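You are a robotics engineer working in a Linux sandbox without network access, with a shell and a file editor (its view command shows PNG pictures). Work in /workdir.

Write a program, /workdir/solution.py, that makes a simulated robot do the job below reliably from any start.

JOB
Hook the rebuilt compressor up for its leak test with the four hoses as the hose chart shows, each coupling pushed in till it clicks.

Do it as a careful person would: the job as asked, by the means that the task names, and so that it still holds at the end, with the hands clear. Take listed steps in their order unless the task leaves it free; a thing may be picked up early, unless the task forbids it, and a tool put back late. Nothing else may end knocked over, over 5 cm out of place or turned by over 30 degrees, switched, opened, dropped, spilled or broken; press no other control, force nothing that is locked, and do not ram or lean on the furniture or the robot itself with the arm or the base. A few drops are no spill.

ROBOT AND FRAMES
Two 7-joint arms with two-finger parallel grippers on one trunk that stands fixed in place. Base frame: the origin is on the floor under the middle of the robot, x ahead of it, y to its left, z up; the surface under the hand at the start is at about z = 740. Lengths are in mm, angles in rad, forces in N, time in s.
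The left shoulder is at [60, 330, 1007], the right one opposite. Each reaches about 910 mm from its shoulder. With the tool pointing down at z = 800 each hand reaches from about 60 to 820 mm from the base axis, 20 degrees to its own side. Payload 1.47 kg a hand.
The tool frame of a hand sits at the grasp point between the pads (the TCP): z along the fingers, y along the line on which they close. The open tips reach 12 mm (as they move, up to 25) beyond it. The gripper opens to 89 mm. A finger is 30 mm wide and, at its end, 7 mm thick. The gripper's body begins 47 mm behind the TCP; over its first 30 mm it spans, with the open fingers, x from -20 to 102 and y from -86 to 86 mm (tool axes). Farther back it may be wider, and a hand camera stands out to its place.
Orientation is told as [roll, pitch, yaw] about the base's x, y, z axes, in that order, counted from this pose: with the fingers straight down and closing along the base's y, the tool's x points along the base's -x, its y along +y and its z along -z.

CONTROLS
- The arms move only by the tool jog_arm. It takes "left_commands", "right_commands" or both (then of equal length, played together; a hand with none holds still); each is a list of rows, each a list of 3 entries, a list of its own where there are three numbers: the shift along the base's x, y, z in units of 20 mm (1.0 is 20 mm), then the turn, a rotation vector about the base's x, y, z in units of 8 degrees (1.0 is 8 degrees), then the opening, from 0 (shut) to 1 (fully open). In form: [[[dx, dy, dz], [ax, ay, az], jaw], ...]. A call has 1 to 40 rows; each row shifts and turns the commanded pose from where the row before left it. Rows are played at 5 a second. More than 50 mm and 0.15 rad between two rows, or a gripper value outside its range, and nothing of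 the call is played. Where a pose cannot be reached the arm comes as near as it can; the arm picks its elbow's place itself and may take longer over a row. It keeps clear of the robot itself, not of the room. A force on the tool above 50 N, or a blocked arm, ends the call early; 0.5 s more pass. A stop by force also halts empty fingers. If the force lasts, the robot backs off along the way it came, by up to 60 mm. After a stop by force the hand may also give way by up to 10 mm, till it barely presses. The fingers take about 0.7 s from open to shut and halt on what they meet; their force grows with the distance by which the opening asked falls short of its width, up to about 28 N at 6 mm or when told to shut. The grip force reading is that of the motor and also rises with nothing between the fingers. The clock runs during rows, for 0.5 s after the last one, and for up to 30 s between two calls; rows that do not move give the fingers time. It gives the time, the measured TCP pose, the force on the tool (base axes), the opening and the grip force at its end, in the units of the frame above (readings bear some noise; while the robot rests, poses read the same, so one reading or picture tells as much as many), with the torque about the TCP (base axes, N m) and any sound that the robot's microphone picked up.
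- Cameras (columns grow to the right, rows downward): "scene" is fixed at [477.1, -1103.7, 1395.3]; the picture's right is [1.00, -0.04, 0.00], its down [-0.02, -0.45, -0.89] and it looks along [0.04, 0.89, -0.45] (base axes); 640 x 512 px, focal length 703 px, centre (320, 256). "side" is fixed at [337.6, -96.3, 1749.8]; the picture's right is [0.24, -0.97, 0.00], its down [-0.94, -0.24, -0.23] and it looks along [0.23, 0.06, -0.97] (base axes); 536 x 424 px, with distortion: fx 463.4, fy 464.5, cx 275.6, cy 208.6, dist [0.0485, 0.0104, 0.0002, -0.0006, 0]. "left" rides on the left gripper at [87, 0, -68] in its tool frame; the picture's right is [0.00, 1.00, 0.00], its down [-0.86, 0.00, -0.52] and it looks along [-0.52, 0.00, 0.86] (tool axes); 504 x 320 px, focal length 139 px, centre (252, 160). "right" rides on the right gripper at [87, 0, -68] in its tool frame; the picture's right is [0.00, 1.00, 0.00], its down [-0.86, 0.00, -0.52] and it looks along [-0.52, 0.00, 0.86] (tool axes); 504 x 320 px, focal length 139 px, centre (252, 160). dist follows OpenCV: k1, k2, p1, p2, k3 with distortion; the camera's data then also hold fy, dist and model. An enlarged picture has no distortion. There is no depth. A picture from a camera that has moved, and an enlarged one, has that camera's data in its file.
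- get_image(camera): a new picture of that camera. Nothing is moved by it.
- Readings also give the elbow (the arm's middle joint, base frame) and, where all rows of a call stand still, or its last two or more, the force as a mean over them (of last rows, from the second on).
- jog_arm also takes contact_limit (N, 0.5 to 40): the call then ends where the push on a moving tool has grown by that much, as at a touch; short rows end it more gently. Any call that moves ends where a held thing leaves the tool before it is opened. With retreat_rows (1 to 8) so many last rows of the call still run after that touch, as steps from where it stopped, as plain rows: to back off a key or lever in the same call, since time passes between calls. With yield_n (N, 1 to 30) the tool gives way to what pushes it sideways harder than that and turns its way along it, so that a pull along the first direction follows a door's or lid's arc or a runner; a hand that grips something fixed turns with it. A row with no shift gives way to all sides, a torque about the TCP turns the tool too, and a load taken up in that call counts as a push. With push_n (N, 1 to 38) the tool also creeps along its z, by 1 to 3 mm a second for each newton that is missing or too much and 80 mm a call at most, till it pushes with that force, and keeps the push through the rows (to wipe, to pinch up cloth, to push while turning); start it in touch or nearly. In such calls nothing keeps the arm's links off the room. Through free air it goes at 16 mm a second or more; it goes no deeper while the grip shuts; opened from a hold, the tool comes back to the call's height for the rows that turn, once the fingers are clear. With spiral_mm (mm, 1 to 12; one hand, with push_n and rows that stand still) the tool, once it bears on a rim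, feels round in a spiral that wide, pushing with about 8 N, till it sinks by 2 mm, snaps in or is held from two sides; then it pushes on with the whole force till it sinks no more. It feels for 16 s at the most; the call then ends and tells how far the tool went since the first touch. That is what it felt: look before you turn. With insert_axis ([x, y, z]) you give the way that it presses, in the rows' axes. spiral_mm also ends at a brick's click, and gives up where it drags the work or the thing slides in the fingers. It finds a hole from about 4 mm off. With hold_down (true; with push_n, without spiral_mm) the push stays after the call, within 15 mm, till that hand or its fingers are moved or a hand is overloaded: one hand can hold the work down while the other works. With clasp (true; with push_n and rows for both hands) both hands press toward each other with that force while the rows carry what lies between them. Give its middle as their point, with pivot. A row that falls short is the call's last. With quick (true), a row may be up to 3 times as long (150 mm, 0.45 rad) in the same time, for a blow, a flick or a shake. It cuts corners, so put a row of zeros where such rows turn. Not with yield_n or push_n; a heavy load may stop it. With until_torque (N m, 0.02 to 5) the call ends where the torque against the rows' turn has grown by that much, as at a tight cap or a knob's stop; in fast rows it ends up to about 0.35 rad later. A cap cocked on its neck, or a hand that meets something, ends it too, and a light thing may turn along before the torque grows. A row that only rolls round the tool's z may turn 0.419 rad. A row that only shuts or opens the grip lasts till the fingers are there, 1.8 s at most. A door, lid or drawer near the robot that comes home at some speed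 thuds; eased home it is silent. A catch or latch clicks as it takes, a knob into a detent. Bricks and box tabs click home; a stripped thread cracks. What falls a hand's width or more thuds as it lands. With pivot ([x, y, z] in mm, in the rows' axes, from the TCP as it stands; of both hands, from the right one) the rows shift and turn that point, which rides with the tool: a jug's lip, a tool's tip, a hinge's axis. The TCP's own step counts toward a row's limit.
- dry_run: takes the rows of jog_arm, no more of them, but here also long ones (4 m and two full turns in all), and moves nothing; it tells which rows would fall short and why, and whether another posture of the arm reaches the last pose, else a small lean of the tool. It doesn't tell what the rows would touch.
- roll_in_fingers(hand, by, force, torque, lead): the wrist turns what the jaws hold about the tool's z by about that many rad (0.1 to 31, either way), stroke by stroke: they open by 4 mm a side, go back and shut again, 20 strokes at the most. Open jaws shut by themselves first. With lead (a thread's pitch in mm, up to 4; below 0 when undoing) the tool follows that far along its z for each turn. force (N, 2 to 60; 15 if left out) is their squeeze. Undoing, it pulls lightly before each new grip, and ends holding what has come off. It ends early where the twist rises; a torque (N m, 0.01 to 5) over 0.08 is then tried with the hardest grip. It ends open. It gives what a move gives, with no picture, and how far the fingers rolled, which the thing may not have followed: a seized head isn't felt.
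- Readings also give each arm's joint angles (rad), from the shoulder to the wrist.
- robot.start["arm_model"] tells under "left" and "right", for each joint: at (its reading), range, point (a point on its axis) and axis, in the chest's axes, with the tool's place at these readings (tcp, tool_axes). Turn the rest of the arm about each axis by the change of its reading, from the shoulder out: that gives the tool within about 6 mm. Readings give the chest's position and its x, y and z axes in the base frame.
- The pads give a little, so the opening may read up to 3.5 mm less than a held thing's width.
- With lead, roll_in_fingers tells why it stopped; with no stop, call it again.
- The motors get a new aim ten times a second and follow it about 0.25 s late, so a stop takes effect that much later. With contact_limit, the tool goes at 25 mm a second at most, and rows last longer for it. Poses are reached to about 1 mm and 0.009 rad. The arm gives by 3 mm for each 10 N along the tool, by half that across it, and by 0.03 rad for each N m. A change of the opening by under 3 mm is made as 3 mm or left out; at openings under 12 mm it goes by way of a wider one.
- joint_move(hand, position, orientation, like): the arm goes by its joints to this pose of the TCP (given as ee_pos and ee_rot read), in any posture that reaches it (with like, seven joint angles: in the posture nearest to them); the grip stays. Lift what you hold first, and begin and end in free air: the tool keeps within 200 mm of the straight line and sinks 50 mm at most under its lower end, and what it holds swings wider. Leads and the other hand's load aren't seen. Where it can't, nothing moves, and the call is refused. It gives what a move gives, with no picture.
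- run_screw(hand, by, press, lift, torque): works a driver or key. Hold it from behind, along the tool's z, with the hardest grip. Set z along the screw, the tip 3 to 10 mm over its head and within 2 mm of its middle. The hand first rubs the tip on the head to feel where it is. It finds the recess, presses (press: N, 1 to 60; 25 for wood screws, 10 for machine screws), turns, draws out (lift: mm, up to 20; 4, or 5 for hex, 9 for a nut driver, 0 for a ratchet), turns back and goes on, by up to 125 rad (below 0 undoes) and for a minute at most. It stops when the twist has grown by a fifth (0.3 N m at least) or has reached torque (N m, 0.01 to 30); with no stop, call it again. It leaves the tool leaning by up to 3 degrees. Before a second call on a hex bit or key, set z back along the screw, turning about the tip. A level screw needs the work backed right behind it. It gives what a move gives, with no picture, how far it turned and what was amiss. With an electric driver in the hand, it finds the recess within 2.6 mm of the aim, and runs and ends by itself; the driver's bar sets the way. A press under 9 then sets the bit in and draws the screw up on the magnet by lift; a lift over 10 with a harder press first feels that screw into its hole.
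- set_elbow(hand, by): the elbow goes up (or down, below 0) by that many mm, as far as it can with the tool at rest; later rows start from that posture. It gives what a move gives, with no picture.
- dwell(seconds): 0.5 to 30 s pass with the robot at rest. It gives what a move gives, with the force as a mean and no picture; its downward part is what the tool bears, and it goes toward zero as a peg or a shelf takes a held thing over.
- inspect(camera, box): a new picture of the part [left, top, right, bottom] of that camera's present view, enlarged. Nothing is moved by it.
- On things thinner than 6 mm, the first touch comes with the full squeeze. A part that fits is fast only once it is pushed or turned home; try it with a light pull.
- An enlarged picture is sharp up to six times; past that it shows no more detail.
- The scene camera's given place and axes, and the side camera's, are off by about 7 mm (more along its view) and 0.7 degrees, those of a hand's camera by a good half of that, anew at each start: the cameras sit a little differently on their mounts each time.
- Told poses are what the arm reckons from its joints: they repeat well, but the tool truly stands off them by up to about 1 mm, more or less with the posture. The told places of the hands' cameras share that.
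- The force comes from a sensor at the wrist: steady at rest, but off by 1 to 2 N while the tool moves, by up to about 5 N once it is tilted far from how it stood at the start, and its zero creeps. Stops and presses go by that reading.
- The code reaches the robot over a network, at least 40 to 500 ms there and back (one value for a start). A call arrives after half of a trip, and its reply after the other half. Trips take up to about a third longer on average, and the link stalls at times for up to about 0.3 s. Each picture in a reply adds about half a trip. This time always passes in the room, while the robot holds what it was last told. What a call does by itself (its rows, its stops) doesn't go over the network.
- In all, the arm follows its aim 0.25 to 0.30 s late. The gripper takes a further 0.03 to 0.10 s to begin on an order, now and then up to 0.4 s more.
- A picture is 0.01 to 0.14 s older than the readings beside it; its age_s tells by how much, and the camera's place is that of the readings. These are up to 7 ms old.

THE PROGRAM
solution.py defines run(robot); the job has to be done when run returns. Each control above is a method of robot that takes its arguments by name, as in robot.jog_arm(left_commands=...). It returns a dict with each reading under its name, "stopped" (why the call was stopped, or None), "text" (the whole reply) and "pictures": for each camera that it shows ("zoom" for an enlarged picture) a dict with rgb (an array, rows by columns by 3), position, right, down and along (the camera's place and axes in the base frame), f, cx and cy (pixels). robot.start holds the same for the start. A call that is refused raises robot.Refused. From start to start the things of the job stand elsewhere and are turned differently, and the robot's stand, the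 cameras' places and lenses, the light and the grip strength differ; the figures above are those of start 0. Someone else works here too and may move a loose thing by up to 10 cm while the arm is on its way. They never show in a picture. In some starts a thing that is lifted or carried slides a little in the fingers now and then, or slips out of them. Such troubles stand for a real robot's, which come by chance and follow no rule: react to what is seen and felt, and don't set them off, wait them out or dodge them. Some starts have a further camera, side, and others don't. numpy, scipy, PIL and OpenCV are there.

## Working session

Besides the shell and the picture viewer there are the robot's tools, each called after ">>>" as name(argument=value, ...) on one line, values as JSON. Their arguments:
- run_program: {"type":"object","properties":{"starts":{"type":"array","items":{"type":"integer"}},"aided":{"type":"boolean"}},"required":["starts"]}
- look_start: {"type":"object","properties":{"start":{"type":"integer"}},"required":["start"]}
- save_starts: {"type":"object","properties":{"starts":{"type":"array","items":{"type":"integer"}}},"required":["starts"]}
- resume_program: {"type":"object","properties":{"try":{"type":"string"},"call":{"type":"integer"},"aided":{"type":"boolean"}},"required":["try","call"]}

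Start 0 reads:
clock: 0.0
left_ee_pos: [414.2, 206.4, 1019.9]
left_ee_rot: [0.0, 0.0, 0.002]
left_ft_force: [0.0, 0.0, 0.0]
left_moment: [0.0, 0.0, 0.0]
left_grip_width: 88.8
left_grasp_force: 0.0
left_joint angles: [0.661, -0.363, -0.281, 2.236, -0.105, 1.257, -2.71]
left_elbow: [24.1, 375.9, 1299.2]
right_ee_pos: [363.5, -144.5, 1083.8]
right_ee_rot: [0.0, 0.002, 0.0]
right_ft_force: [0.0, 0.0, 0.0]
right_moment: [0.0, 0.0, 0.0]
right_grip_width: 88.8
right_grasp_force: 0.1
right_joint angles: [1.035, -0.452, -0.377, 2.105, -0.161, 1.464, -2.431]
right_elbow: [33.9, -411.8, 1292.0]
chest position: [-0.1, 0.1, 1006.9]
chest axes: [[1.0, 0.0004, 0.0], [-0.0004, 1.0, 0.0], [0.0, 0.0, 1.0]]
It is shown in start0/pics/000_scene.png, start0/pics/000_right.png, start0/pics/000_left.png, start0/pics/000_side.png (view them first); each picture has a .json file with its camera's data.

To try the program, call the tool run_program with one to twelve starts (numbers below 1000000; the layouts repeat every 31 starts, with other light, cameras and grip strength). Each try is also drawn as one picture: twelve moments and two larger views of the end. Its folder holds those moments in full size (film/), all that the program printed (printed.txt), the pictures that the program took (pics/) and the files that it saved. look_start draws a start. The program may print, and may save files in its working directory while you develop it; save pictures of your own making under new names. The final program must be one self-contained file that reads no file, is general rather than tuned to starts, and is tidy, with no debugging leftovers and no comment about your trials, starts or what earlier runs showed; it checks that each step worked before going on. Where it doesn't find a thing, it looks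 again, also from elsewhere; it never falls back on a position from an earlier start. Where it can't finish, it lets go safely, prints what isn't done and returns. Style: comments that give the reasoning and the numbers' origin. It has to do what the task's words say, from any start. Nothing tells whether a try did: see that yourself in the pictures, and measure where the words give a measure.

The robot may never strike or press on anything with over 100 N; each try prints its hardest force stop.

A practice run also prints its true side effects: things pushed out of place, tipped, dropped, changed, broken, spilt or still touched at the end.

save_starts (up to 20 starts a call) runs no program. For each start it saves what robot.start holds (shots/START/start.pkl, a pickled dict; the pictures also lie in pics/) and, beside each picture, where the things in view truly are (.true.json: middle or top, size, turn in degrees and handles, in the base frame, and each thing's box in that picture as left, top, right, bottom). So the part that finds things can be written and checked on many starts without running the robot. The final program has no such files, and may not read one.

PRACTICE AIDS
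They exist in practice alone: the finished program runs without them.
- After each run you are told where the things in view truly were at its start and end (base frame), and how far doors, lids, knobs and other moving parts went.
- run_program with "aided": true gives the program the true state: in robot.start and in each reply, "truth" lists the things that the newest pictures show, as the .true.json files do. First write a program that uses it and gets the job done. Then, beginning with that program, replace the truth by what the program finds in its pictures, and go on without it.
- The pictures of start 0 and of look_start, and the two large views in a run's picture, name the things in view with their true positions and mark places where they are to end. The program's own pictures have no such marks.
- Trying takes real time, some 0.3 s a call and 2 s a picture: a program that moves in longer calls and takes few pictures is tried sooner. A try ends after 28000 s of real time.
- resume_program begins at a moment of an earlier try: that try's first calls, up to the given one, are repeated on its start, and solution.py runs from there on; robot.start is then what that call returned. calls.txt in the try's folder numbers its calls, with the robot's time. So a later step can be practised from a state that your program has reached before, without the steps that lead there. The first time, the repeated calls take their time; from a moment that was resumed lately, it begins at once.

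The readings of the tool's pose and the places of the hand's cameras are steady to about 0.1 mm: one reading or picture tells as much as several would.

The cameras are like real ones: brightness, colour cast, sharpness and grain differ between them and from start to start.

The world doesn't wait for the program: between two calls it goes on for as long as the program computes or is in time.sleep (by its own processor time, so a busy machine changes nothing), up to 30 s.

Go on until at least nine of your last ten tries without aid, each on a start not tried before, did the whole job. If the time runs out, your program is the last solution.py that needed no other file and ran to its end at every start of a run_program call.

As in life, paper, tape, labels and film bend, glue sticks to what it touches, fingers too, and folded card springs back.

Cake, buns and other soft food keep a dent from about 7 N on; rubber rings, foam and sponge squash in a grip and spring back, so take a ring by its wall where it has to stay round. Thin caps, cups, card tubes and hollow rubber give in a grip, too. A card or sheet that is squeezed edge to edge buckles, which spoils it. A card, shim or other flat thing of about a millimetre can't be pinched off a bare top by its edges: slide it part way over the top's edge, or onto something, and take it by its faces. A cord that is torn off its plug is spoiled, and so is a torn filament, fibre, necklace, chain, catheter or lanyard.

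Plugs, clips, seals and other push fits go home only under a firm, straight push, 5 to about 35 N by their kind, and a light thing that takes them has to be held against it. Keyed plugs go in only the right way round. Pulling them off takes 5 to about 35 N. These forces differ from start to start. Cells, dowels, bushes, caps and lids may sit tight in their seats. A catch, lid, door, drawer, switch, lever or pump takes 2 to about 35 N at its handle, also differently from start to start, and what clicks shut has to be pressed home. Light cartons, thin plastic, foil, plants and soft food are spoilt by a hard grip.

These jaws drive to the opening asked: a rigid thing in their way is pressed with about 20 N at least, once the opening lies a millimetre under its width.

```bash
cd /workdir; ls -laR . | head -50; for f in start0/pics/*.json; do echo $f; cat $f; echo; done; nproc; free -g; python3 -c "import cv2, scipy, numpy; print(cv2.__version__, scipy.__version__, numpy.__version__)"
```

```text
.:
total 16
drwxr-xr-x  4 agent agent 4096 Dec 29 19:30 .
drwxr-xr-x 22 root  root  4096 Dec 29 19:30 ..
drwxr-xr-x  2 agent agent 4096 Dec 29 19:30 pics
drwxr-xr-x  3 agent agent 4096 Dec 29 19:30 start0

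./pics:
total 8
drwxr-xr-x 2 agent agent 4096 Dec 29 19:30 .
drwxr-xr-x 4 agent agent 4096 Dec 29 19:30 ..

./start0:
total 12
drwxr-xr-x 3 agent agent 4096 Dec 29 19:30 .
drwxr-xr-x 4 agent agent 4096 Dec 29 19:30 ..
drwxr-xr-x 2 agent agent 4096 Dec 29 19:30 pics

./start0/pics:
total 1336
drwxr-xr-x 2 agent agent   4096 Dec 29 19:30 .
drwxr-xr-x 3 agent agent   4096 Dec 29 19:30 ..
-rw-r--r-- 1 agent agent    192 Jan  1  1970 000_left.json
-rw-r--r-- 1 agent agent 249134 Jan  1  1970 000_left.png
-rw-r--r-- 1 agent agent    195 Jan  1  1970 000_right.json
-rw-r--r-- 1 agent agent 248944 Jan  1  1970 000_right.png
-rw-r--r-- 1 agent agent    198 Jan  1  1970 000_scene.json
-rw-r--r-- 1 agent agent 515812 Jan  1  1970 000_scene.png
-rw-r--r-- 1 agent agent    274 Jan  1  1970 000_side.json
-rw-r--r-- 1 agent agent 324898 Jan  1  1970 000_side.png
start0/pics/000_left.json
{"position": [327.6, 205.7, 1087.0], "right": [0.0008, 1.0, 0.0006], "down": [0.8561, -0.001, 0.5168], "along": [0.5168, 0.0001, -0.8561], "f": 138.8, "cx": 252.0, "cy": 160.0, "age_s": 0.036}
start0/pics/000_right.json
{"position": [276.7, -144.6, 1152.1], "right": [0.0011, 1.0, 0.0003], "down": [0.8572, -0.0011, 0.5151], "along": [0.5151, -0.0003, -0.8572], "f": 138.8, "cx": 252.0, "cy": 160.0, "age_s": 0.051}
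start0/pics/000_scene.json
{"position": [477.1, -1103.7, 1395.3], "right": [0.9992, -0.0411, 0.0], "down": [-0.0185, -0.4494, -0.8931], "along": [0.0367, 0.8924, -0.4498], "f": 703.4, "cx": 320.0, "cy": 256.0, "age_s": 0.044}
start0/pics/000_side.json
{"position": [337.6, -96.3, 1749.8], "right": [0.2436, -0.9699, 0.0], "down": [-0.9428, -0.2369, -0.2344], "along": [0.2273, 0.0571, -0.9721], "f": 463.4, "cx": 275.6, "cy": 208.6, "fy": 464.5, "dist": [0.0485, 0.0104, 0.0002, -0.0006, 0], "model": "radial", "age_s": 0.033}
2
               total        used        free      shared  buff/cache   available
Mem:               3           0           3           0           0           3
Swap:              0           0           0
4.12.0 1.16.1 2.3.5
```

View /workdir/start0/pics/000_scene.png

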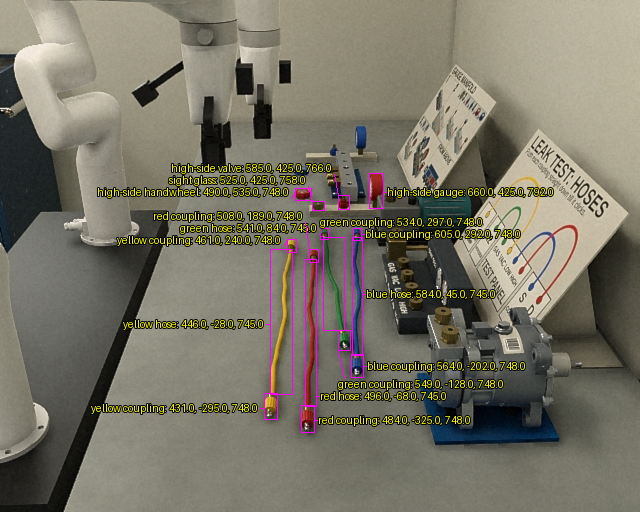

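View /workdir/start0/pics/000_right.png

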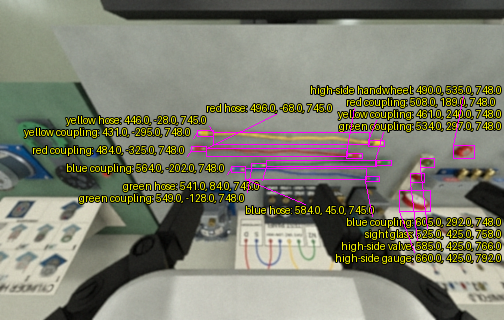

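View /workdir/start0/pics/000_left.png

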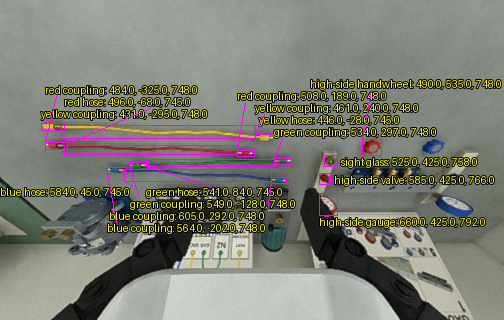

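View /workdir/start0/pics/000_side.png

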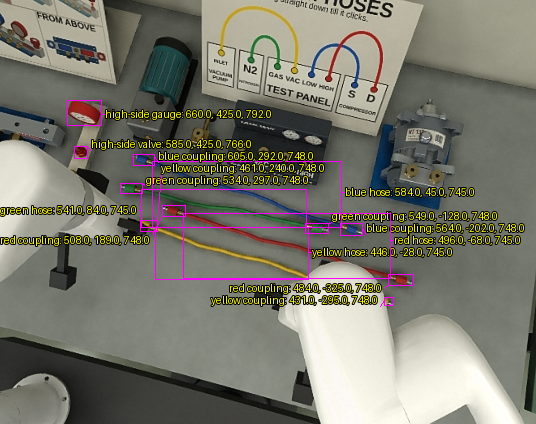

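>>> save_starts(starts=[0,1,2,3,4,5,6,7,8,9,10,11,12,13,14,15,16,17,18,19])

```text
shots/0: start.pkl, pics/000_scene.true.json, pics/000_right.true.json, pics/000_left.true.json, pics/000_side.true.json
shots/1: start.pkl, pics/000_scene.true.json, pics/000_right.true.json, pics/000_left.true.json, pics/000_side.true.json
shots/2: start.pkl, pics/000_scene.true.json, pics/000_right.true.json, pics/000_left.true.json, pics/000_side.true.json
shots/3: start.pkl, pics/000_scene.true.json, pics/000_right.true.json, pics/000_left.true.json, pics/000_side.true.json
shots/4: start.pkl, pics/000_scene.true.json, pics/000_right.true.json, pics/000_left.true.json, pics/000_side.true.json
shots/5: start.pkl, pics/000_scene.true.json, pics/000_right.true.json, pics/000_left.true.json, pics/000_side.true.json
shots/6: start.pkl, pics/000_scene.true.json, pics/000_right.true.json, pics/000_left.true.json, pics/000_side.true.json
shots/7: start.pkl, pics/000_scene.true.json, pics/000_right.true.json, pics/000_left.true.json, pics/000_side.true.json
shots/8: start.pkl, pics/000_scene.true.json, pics/000_right.true.json, pics/000_left.true.json, pics/000_side.true.json
shots/9: start.pkl, pics/000_scene.true.json, pics/000_right.true.json, pics/000_left.true.json, pics/000_side.true.json
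shots/10: start.pkl, pics/000_scene.true.json, pics/000_right.true.json, pics/000_left.true.json, pics/000_side.true.json
shots/11: start.pkl, pics/000_scene.true.json, pics/000_right.true.json, pics/000_left.true.json, pics/000_side.true.json
shots/12: start.pkl, pics/000_scene.true.json, pics/000_right.true.json, pics/000_left.true.json, pics/000_side.true.json
shots/13: start.pkl, pics/000_scene.true.json, pics/000_right.true.json, pics/000_left.true.json, pics/000_side.true.json
shots/14: start.pkl, pics/000_scene.true.json, pics/000_right.true.json, pics/000_left.true.json, pics/000_side.true.json
shots/15: start.pkl, pics/000_scene.true.json, pics/000_right.true.json, pics/000_left.true.json, pics/000_side.true.json
shots/16: start.pkl, pics/000_scene.true.json, pics/000_right.true.json, pics/000_left.true.json, pics/000_side.true.json
shots/17: start.pkl, pics/000_scene.true.json, pics/000_right.true.json, pics/000_left.true.json, pics/000_side.true.json
shots/18: start.pkl, pics/000_scene.true.json, pics/000_right.true.json, pics/000_left.true.json, pics/000_side.true.json
shots/19: start.pkl, pics/000_scene.true.json, pics/000_right.true.json, pics/000_left.true.json, pics/000_side.true.json
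```

>>> look_start(start=1)

```text
clock: 0.0
left_ee_pos: [406.9, 220.7, 1057.0]
left_ee_rot: [0.0, 0.0, 0.001]
left_ft_force: [0.0, 0.0, 0.0]
left_moment: [0.0, 0.0, 0.0]
left_grip_width: 89.0
left_grasp_force: 0.0
left_joint angles: [1.169, -0.532, -0.67, 2.155, -0.323, 1.426, -2.522]
left_elbow: [46.1, 446.9, 1280.0]
right_ee_pos: [435.7, -157.2, 1058.3]
right_ee_rot: [0.0, -0.002, 0.0]
right_ft_force: [0.0, 0.0, 0.0]
right_moment: [0.0, 0.0, 0.0]
right_grip_width: 89.0
right_grasp_force: 0.1
right_joint angles: [1.497, -0.393, -0.888, 2.005, -0.307, 1.398, -2.44]
right_elbow: [94.9, -414.1, 1290.0]
chest position: [0.2, -0.0, 1006.9]
chest axes: [[1.0, 0.0004, 0.0], [-0.0004, 1.0, 0.0], [0.0, 0.0, 1.0]]
pictures: runs/002_start1/pics/000_scene.png, runs/002_start1/pics/000_right.png, runs/002_start1/pics/000_left.png, runs/002_start1/pics/000_side.png
```

```bash
cd /workdir; ls -R shots/0 runs; cat shots/0/pics/000_scene.true.json; python3 -c "
import pickle
d=pickle.load(open('shots/0/start.pkl','rb'))
for k,v in d.items():
    if k=='pictures':
        for c,p in v.items(): print(c,{a:(b.shape if a=='rgb' else b) for a,b in p.items()})
    else: print(k,':',v)
"
```

```text
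runs:
002_start1

runs/002_start1:
pics

runs/002_start1/pics:
000_left.json
000_left.png
000_right.json
000_right.png
000_scene.json
000_scene.png
000_side.json
000_side.png

shots/0:
pics
start.pkl

shots/0/pics:
000_left.json
000_left.png
000_left.true.json
000_right.json
000_right.png
000_right.true.json
000_scene.json
000_scene.png
000_scene.true.json
000_side.json
000_side.png
000_side.true.json
{"time_s": 0.0, "things": [{"name": "green hose", "centre": [541.0, 84.0, 745.0], "corners": [[534.0, 274.0, 748.0], [548.0, -106.0, 748.0], [548.0, -106.0, 748.0], [534.0, 274.0, 748.0]], "top_z": 748.0, "box": [323, 237, 344, 330]}, {"name": "green coupling", "centre": [549.0, -128.0, 748.0], "size": [16.0, 16.0, 49.0], "yaw": 16.0, "tilt": 90, "foot_top_z": [740.0, 756.0], "box": [338, 330, 350, 350]}, {"name": "green coupling", "centre": [534.0, 297.0, 748.0], "size": [16.0, 16.0, 49.0], "yaw": -164.0, "tilt": 90, "foot_top_z": [740.0, 756.0], "box": [320, 228, 328, 239]}, {"name": "yellow hose", "centre": [446.0, -28.0, 745.0], "corners": [[432.0, -272.0, 748.0], [432.0, -272.0, 748.0], [460.0, 217.0, 748.0], [460.0, 217.0, 748.0]], "top_z": 748.0, "box": [270, 249, 292, 394]}, {"name": "yellow coupling", "centre": [431.0, -295.0, 748.0], "size": [16.0, 16.0, 49.0], "yaw": 13.0, "tilt": 90, "foot_top_z": [740.0, 756.0], "box": [264, 393, 277, 419]}, {"name": "yellow coupling", "centre": [461.0, 240.0, 748.0], "size": [16.0, 16.0, 49.0], "yaw": -162.0, "tilt": 90, "foot_top_z": [740.0, 756.0], "box": [287, 239, 296, 252]}, {"name": "blue hose", "centre": [584.0, 45.0, 745.0], "corners": [[566.0, -179.0, 748.0], [566.0, -179.0, 748.0], [603.0, 269.0, 748.0], [603.0, 269.0, 748.0]], "top_z": 748.0, "box": [352, 237, 362, 355]}, {"name": "blue coupling", "centre": [605.0,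 292.0, 748.0], "size": [16.0, 16.0, 49.0], "yaw": -167.0, "tilt": 90, "foot_top_z": [740.0, 756.0], "box": [353, 228, 361, 240]}, {"name": "blue coupling", "centre": [564.0, -202.0, 748.0], "size": [16.0, 16.0, 49.0], "yaw": 9.0, "tilt": 90, "foot_top_z": [740.0, 756.0], "box": [351, 354, 363, 377]}, {"name": "red hose", "centre": [496.0, -68.0, 745.0], "corners": [[485.0, -303.0, 748.0], [485.0, -303.0, 748.0], [507.0, 167.0, 748.0], [507.0, 167.0, 748.0]], "top_z": 748.0, "box": [305, 259, 316, 406]}, {"name": "red coupling", "centre": [508.0, 189.0, 748.0], "size": [16.0, 16.0, 49.0], "yaw": -165.0, "tilt": 90, "foot_top_z": [740.0, 756.0], "box": [309, 249, 318, 262]}, {"name": "red coupling", "centre": [484.0, -325.0, 748.0], "size": [16.0, 16.0, 49.0], "yaw": 12.0, "tilt": 90, "foot_top_z": [740.0, 756.0], "box": [301, 405, 314, 432]}, {"name": "sight glass", "centre": [525.0, 425.0, 758.0], "size": [28.0, 28.0, 22.0], "yaw": -90.0, "tilt": 0, "foot_top_z": [747.0, 769.0], "box": [312, 201, 324, 210]}, {"name": "high-side valve", "centre": [585.0, 425.0, 766.0], "size": [22.0, 25.0, 42.0], "yaw": -90.0, "tilt": 0, "foot_top_z": [745.0, 787.0], "box": [338, 195, 349, 209]}, {"name": "high-side gauge", "centre": [660.0, 425.0, 792.0], "size": [63.0, 26.0, 92.0], "yaw": -90.0, "tilt": 0, "foot_top_z": [746.0, 837.0], "box": [369, 173, 383, 208]}, {"name": "high-side handwheel", "centre": [490.0, 535.0, 748.0], "size": [38.0, 38.0, 16.0], "yaw": 90.0, "tilt": 0, "foot_top_z": [740.0, 756.0], "box": [295, 188, 311, 200]}]}stopped : None
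text : clock: 0.0
left_ee_pos: [414.2, 206.4, 1019.9]
left_ee_rot: [0.0, 0.0, 0.002]
left_ft_force: [0.0, 0.0, 0.0]
left_moment: [0.0, 0.0, 0.0]
left_grip_width: 88.8
left_grasp_force: 0.0
left_joint angles: [0.661, -0.363, -0.281, 2.236, -0.105, 1.257, -2.71]
left_elbow: [24.1, 375.9, 1299.2]
right_ee_pos: [363.5, -144.5, 1083.8]
right_ee_rot: [0.0, 0.002, 0.0]
right_ft_force: [0.0, 0.0, 0.0]
right_moment: [0.0, 0.0, 0.0]
right_grip_width: 88.8
right_grasp_force: 0.1
right_joint angles: [1.035, -0.452, -0.377, 2.105, -0.161, 1.464, -2.431]
right_elbow: [33.9, -411.8, 1292.0]
chest position: [-0.1, 0.1, 1006.9]
chest axes: [[1.0, 0.0004, 0.0], [-0.0004, 1.0, 0.0], [0.0, 0.0, 1.0]]
clock : 0.0
left_ee_pos : [414.2, 206.4, 1019.9]
left_ee_rot : [0.0, 0.0, 0.002]
left_ft_force : [0.0, 0.0, 0.0]
left_moment : [0.0, 0.0, 0.0]
left_grip_width : 88.8
left_grasp_force : 0.0
left_joint angles : [0.661, -0.363, -0.281, 2.236, -0.105, 1.257, -2.71]
left_elbow : [24.1, 375.9, 1299.2]
right_ee_pos : [363.5, -144.5, 1083.8]
right_ee_rot : [0.0, 0.002, 0.0]
right_ft_force : [0.0, 0.0, 0.0]
right_moment : [0.0, 0.0, 0.0]
right_grip_width : 88.8
right_grasp_force : 0.1
right_joint angles : [1.035, -0.452, -0.377, 2.105, -0.161, 1.464, -2.431]
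right_elbow : [33.9, -411.8, 1292.0]
chest position : [-0.1, 0.1, 1006.9]
chest axes : [[1.0, 0.0004, 0.0], [-0.0004, 1.0, 0.0], [0.0, 0.0, 1.0]]
scene {'position': array([  477.1, -1103.7,  1395.3]), 'right': array([ 0.9992, -0.0411,  0.    ]), 'down': array([-0.0185, -0.4494, -0.8931]), 'along': array([ 0.0367,  0.8924, -0.4498]), 'f': 703.4, 'cx': 320.0, 'cy': 256.0, 'age_s': 0.044, 'rgb': (512, 640, 3)}
right {'position': array([ 276.7, -144.6, 1152.1]), 'right': array([1.1e-03, 1.0e+00, 3.0e-04]), 'down': array([ 0.8572, -0.0011,  0.5151]), 'along': array([ 5.151e-01, -3.000e-04, -8.572e-01]), 'f': 138.8, 'cx': 252.0, 'cy': 160.0, 'age_s': 0.051, 'rgb': (320, 504, 3)}
left {'position': array([ 327.6,  205.7, 1087. ]), 'right': array([8.e-04, 1.e+00, 6.e-04]), 'down': array([ 0.8561, -0.001 ,  0.5168]), 'along': array([ 5.168e-01,  1.000e-04, -8.561e-01]), 'f': 138.8, 'cx': 252.0, 'cy': 160.0, 'age_s': 0.036, 'rgb': (320, 504, 3)}
side {'position': array([ 337.6,  -96.3, 1749.8]), 'right': array([ 0.2436, -0.9699,  0.    ]), 'down': array([-0.9428, -0.2369, -0.2344]), 'along': array([ 0.2273,  0.0571, -0.9721]), 'f': 463.4, 'cx': 275.6, 'cy': 208.6, 'fy': 464.5, 'dist': array([ 0.0485,  0.0104,  0.0002, -0.0006,  0.    ]), 'model': 'radial', 'age_s': 0.033, 'rgb': (424, 536, 3)}
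arm_model : {'left': {'at': [0.66218, -0.36268, -0.28187, 2.23507, -0.1042, 1.25734, -2.71102], 'range': [[-3.05433, 3.05433], [-2.02458, 2.05949], [-3.05433, 3.05433], [-0.05236, 3.15905], [-3.05433, 3.05433], [-1.65806, 3.10669], [-3.05433, 3.05433]], 'point': [[60.0, 330.0, 0.0], [60.0, 330.0, 0.0], [-22.0, 393.9, 273.9], [24.2, 376.4, 291.8], [345.3, 238.0, 259.7], [345.3, 238.0, 259.7], [414.4, 206.4, 162.7]], 'axis': [[0.0, 0.0, -1.0], [0.6148, 0.7887, 0.0], [0.2797, -0.2181, -0.935], [0.3855, 0.9174, -0.0987], [-0.8648, 0.3965, 0.3081], [0.4168, 0.909, 0.0003], [-0.0004, -0.0001, 1.0]], 'slides': [False, False, False, False, False, False, False], 'tcp': [414.5, 206.4, 12.9], 'tool_axes': [[-1.0, -0.0006, -0.0004], [-0.0006, 1.0, 0.0001], [0.0004, 0.0001, -1.0]]}, 'right': {'at': [1.03446, -0.45134, -0.37682, 2.10434, -0.16109, 1.46381, -2.43142], 'range': [[-3.05433, 3.05433], [-2.02458, 2.05949], [-3.05433, 3.05433], [-0.05236, 3.15905], [-3.05433, 3.05433], [-1.65806, 3.10669], [-3.05433, 3.05433]], 'point': [[60.0, -330.0, 0.0], [60.0, -330.0, 0.0], [-5.3, -439.9, 263.7], [33.7, -412.0, 284.9], [306.4, -194.1, 323.9], [306.4, -194.1, 323.9], [363.8, -144.6, 226.7]], 'axis': [[0.0, 0.0, 1.0], [-0.8596, 0.511, 0.0], [-0.2229, -0.375, 0.8998], [-0.6301, 0.7597, 0.1605], [0.7538, 0.6481, -0.1084], [-0.6518, 0.7584, 0.0011], [-0.002, -0.0002, -1.0]], 'slides': [False, False, False, False, False, False, False], 'tcp': [363.5, -144.6, 76.9], 'tool_axes': [[-1.0, 0.0002, 0.002], [0.0002, 1.0, -0.0002], [-0.002, -0.0002, -1.0]]}}
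```

>>> save_starts(starts=[20,21,22,23,24,25,26,27,28,29,30])

```text
shots/20: start.pkl, pics/000_scene.true.json, pics/000_right.true.json, pics/000_left.true.json, pics/000_side.true.json
shots/21: start.pkl, pics/000_scene.true.json, pics/000_right.true.json, pics/000_left.true.json, pics/000_side.true.json
shots/22: start.pkl, pics/000_scene.true.json, pics/000_right.true.json, pics/000_left.true.json, pics/000_side.true.json
shots/23: start.pkl, pics/000_scene.true.json, pics/000_right.true.json, pics/000_left.true.json, pics/000_side.true.json
shots/24: start.pkl, pics/000_scene.true.json, pics/000_right.true.json, pics/000_left.true.json, pics/000_side.true.json
shots/25: start.pkl, pics/000_scene.true.json, pics/000_right.true.json, pics/000_left.true.json, pics/000_side.true.json
shots/26: start.pkl, pics/000_scene.true.json, pics/000_right.true.json, pics/000_left.true.json, pics/000_side.true.json
shots/27: start.pkl, pics/000_scene.true.json, pics/000_right.true.json, pics/000_left.true.json, pics/000_side.true.json
shots/28: start.pkl, pics/000_scene.true.json, pics/000_right.true.json, pics/000_left.true.json, pics/000_side.true.json
shots/29: start.pkl, pics/000_scene.true.json, pics/000_right.true.json, pics/000_left.true.json, pics/000_side.true.json
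shots/30: start.pkl, pics/000_scene.true.json, pics/000_right.true.json, pics/000_left.true.json, pics/000_side.true.json
```

```bash
cd /workdir; mkdir -p view; cat > mont.py <<'EOF'
import pickle, numpy as np, cv2, sys
def load(s): return pickle.load(open(f'shots/{s}/start.pkl','rb'))
if __name__=='__main__':
    for s in range(31):
        d=load(s)
        print(s, list(d['pictures'].keys()), d['pictures']['scene']['position'], d['pictures']['scene']['along'], d['pictures']['scene']['f'], d['pictures']['scene']['rgb'].shape, d['pictures']['left']['rgb'].shape, d['pictures']['left']['f'], d['chest position'], d['left_ee_pos'], d['right_ee_pos'])
    for g in range(0,31,6):
        ims=[]
        for s in range(g,min(g+6,31)):
            im=load(s)['pictures']['scene']['rgb'].copy()
            im=cv2.resize(im,(640,512))
            cv2.putText(im,str(s),(5,25),0,1,(255,0,0),2)
            ims.append(im)
        while len(ims)<6: ims.append(np.zeros_like(ims[0]))
        m=np.vstack([np.hstack(ims[:3]),np.hstack(ims[3:])])
        cv2.imwrite(f'view/scene_{g}.png',m[...,::-1])
EOF
python3 mont.py
```

```text
0 ['scene', 'right', 'left', 'side'] [  477.1 -1103.7  1395.3] [ 0.0367  0.8924 -0.4498] 703.4 (512, 640, 3) (320, 504, 3) 138.8 [-0.1, 0.1, 1006.9] [414.2, 206.4, 1019.9] [363.5, -144.5, 1083.8]
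1 ['scene', 'right', 'left', 'side'] [ 475.2 -840.7 1133. ] [ 0.066   0.9407 -0.3327] 582.0 (512, 640, 3) (320, 504, 3) 138.8 [0.2, -0.0, 1006.9] [406.9, 220.7, 1057.0] [435.7, -157.2, 1058.3]
2 ['scene', 'right', 'left', 'side'] [ 378.6 -664.6 1285.6] [ 0.1644  0.8418 -0.5142] 555.4 (512, 640, 3) (320, 504, 3) 138.8 [-0.2, -0.1, 1007.1] [380.0, 264.0, 1125.1] [387.1, -59.8, 1052.7]
3 ['scene', 'right', 'left', 'side'] [ 165.5  863.  1103. ] [ 0.4011 -0.8716 -0.2817] 622.9 (512, 640, 3) (320, 504, 3) 138.8 [0.0, 0.1, 1006.9] [402.7, 228.1, 1098.1] [499.4, -81.7, 1063.2]
4 ['scene', 'right', 'left', 'side'] [  24.4  701.4 1150.9] [ 0.5849 -0.7477 -0.3142] 662.2 (512, 640, 3) (320, 504, 3) 138.8 [-0.1, 0.2, 1007.0] [423.2, 188.2, 1043.1] [434.1, -159.4, 1026.2]
5 ['scene', 'right', 'left', 'side'] [ 299.4  865.2 1201.7] [ 0.2937 -0.8635 -0.41  ] 573.7 (512, 640, 3) (320, 504, 3) 138.8 [-0.1, 0.0, 1006.6] [381.7, 261.3, 1075.9] [438.7, -148.4, 1068.0]
6 ['scene', 'right', 'left', 'side'] [  12.9 -702.2 1076.7] [ 0.6271  0.7321 -0.266 ] 699.6 (512, 640, 3) (320, 504, 3) 138.8 [0.1, 0.0, 1007.1] [357.2, 160.6, 1090.7] [440.0, -216.0, 1089.9]
7 ['scene', 'right', 'left', 'side'] [ 192.1 -570.2 1275.7] [ 0.4429  0.7462 -0.497 ] 552.0 (512, 640, 3) (320, 504, 3) 138.8 [-0.1, -0.0, 1006.9] [392.2, 245.3, 1056.8] [382.5, -80.9, 1104.1]
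8 ['scene', 'right', 'left', 'side'] [ 584.3 -762.1 1201.8] [-0.0012  0.9113 -0.4116] 572.1 (512, 640, 3) (320, 504, 3) 138.8 [0.0, 0.0, 1006.9] [480.9, 351.4, 1019.3] [456.3, -74.9, 1047.5]
9 ['scene', 'right', 'left', 'side'] [  30.3  641.3 1099.8] [ 0.5831 -0.7652 -0.2727] 703.4 (512, 640, 3) (320, 504, 3) 138.8 [0.0, 0.0, 1007.0] [426.6, 179.0, 1067.1] [439.1, -224.8, 1094.2]
10 ['scene', 'right', 'left', 'side'] [  52.  -687.3 1094.1] [ 0.5725  0.7873 -0.2288] 594.6 (512, 640, 3) (320, 504, 3) 138.8 [-0.1, -0.0, 1007.0] [354.8, 166.4, 1102.4] [409.7, -215.9, 1093.4]
11 ['scene', 'right', 'left', 'side'] [  28.2 -708.1 1060. ] [ 0.6195  0.7533 -0.2207] 669.7 (512, 640, 3) (320, 504, 3) 138.8 [0.0, 0.1, 1006.8] [423.4, 188.3, 1059.0] [427.1, -176.8, 1059.0]
12 ['scene', 'right', 'left', 'side'] [  58.5 -681.3 1121.5] [ 0.5371  0.8019 -0.2617] 629.9 (512, 640, 3) (320, 504, 3) 138.8 [-0.1, 0.1, 1007.0] [405.2, 223.3, 1046.1] [365.3, -142.5, 1095.1]
13 ['scene', 'right', 'left', 'side'] [ 680.2  913.  1059.7] [-0.1781 -0.9576 -0.2264] 629.9 (512, 640, 3) (320, 504, 3) 138.8 [-0.1, -0.2, 1007.1] [352.2, 171.6, 1108.8] [447.5, -117.8, 1045.6]
14 ['scene', 'right', 'left', 'side'] [ -82.2 -627.4 1095.4] [ 0.7923  0.5614 -0.2389] 703.4 (512, 640, 3) (320, 504, 3) 138.8 [0.1, 0.0, 1007.0] [426.5, 181.0, 1068.1] [403.0, -227.6, 1094.7]
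15 ['scene', 'right', 'left', 'side'] [  49.8 -734.6 1082. ] [ 0.5486  0.8037 -0.2304] 630.3 (512, 640, 3) (320, 504, 3) 138.8 [0.1, 0.2, 1007.0] [435.9, 156.2, 1022.4] [428.6, -174.1, 1030.4]
16 ['scene', 'right', 'left', 'side'] [ -19.9  705.7 1217.2] [ 0.6202 -0.6583 -0.4266] 703.4 (512, 640, 3) (320, 504, 3) 138.8 [0.1, 0.2, 1007.2] [419.9, 256.3, 1100.0] [449.0, -112.5, 1040.0]
17 ['scene', 'right', 'left', 'side'] [ -27.9 -647.6 1129.5] [ 0.6881  0.6727 -0.272 ] 703.4 (512, 640, 3) (320, 504, 3) 138.8 [-0.1, 0.2, 1007.0] [456.7, 220.7, 1023.9] [369.1, -131.5, 1115.5]
18 ['scene', 'right', 'left', 'side'] [   3.7 -685.1 1176.6] [ 0.6315  0.708  -0.3161] 703.4 (512, 640, 3) (320, 504, 3) 138.8 [-0.2, -0.1, 1007.0] [363.7, 145.0, 1108.2] [347.0, -180.1, 1109.2]
19 ['scene', 'right', 'left', 'side'] [ 875.3  601.1 1416.3] [-0.3839 -0.6573 -0.6485] 643.0 (512, 640, 3) (320, 504, 3) 138.8 [-0.0, -0.1, 1007.0] [414.6, 205.3, 1052.9] [414.2, -206.8, 1029.7]
20 ['scene', 'right', 'left', 'side'] [ 472.8 -775.2 1081.4] [ 0.0752  0.9666 -0.2452] 642.7 (512, 640, 3) (320, 504, 3) 138.8 [-0.1, 0.1, 1006.9] [415.5, 204.9, 1020.2] [425.3, -183.1, 1042.2]
21 ['scene', 'right', 'left', 'side'] [  -9.9  695.4 1137.1] [ 0.6704 -0.6713 -0.3161] 703.4 (512, 640, 3) (320, 504, 3) 138.8 [0.1, 0.2, 1006.9] [447.5, 302.0, 1034.7] [380.9, -90.8, 1084.4]
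22 ['scene', 'right', 'left', 'side'] [ -43.1 -687.3 1124.6] [ 0.6699  0.6887 -0.2774] 688.8 (512, 640, 3) (320, 504, 3) 138.8 [-0.0, -0.1, 1006.9] [369.0, 128.6, 1102.0] [370.9, -126.9, 1093.4]
23 ['scene', 'right', 'left', 'side'] [ 114.9  680.1 1235.1] [ 0.4646 -0.7827 -0.4141] 636.1 (512, 640, 3) (320, 504, 3) 138.8 [-0.1, 0.0, 1006.9] [344.9, 186.1, 1108.7] [426.5, -179.6, 1080.5]
24 ['scene', 'right', 'left', 'side'] [ 287.8  727.7 1221.4] [ 0.2901 -0.8523 -0.4352] 552.6 (512, 640, 3) (320, 504, 3) 138.8 [0.1, -0.0, 1007.1] [371.6, 124.1, 1122.3] [556.9, -333.8, 1021.1]
25 ['scene', 'right', 'left', 'side'] [  68.5 -623.3 1132.1] [ 0.5529  0.7706 -0.3171] 589.8 (512, 640, 3) (320, 504, 3) 138.8 [-0.0, 0.1, 1006.9] [413.3, 208.4, 1050.7] [452.6, -98.9, 1043.8]
26 ['scene', 'right', 'left', 'side'] [ 604.   572.4 1470.3] [-0.0822 -0.6556 -0.7506] 657.5 (512, 640, 3) (320, 504, 3) 138.8 [0.1, -0.1, 1007.0] [350.8, 173.9, 1119.4] [409.5, -215.8, 1058.0]
27 ['scene', 'right', 'left', 'side'] [  16.4 -591.8 1160. ] [ 0.6491  0.6879 -0.3249] 658.2 (512, 640, 3) (320, 504, 3) 138.8 [0.0, 0.1, 1007.0] [405.6, 223.1, 1096.9] [382.5, -84.1, 1089.4]
28 ['scene', 'right', 'left', 'side'] [  13.7 -748.6 1147.1] [ 0.6063  0.7361 -0.301 ] 682.7 (512, 640, 3) (320, 504, 3) 138.8 [0.0, -0.0, 1007.1] [420.8, 193.0, 1039.6] [410.9, -212.2, 1094.4]
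29 ['scene', 'right', 'left', 'side'] [ -67.8 -793.2 1127.6] [ 0.7116  0.66   -0.2408] 659.7 (512, 640, 3) (320, 504, 3) 138.8 [0.1, -0.0, 1006.9] [381.5, 88.7, 1101.6] [386.3, -254.7, 1081.1]
30 ['scene', 'right', 'left', 'side'] [ 388.5 -827.1 1253.4] [ 0.1436  0.8702 -0.4713] 557.8 (512, 640, 3) (320, 504, 3) 138.8 [0.0, -0.1, 1007.1] [434.0, 161.4, 1042.4] [426.5, -180.8, 1024.3]
```

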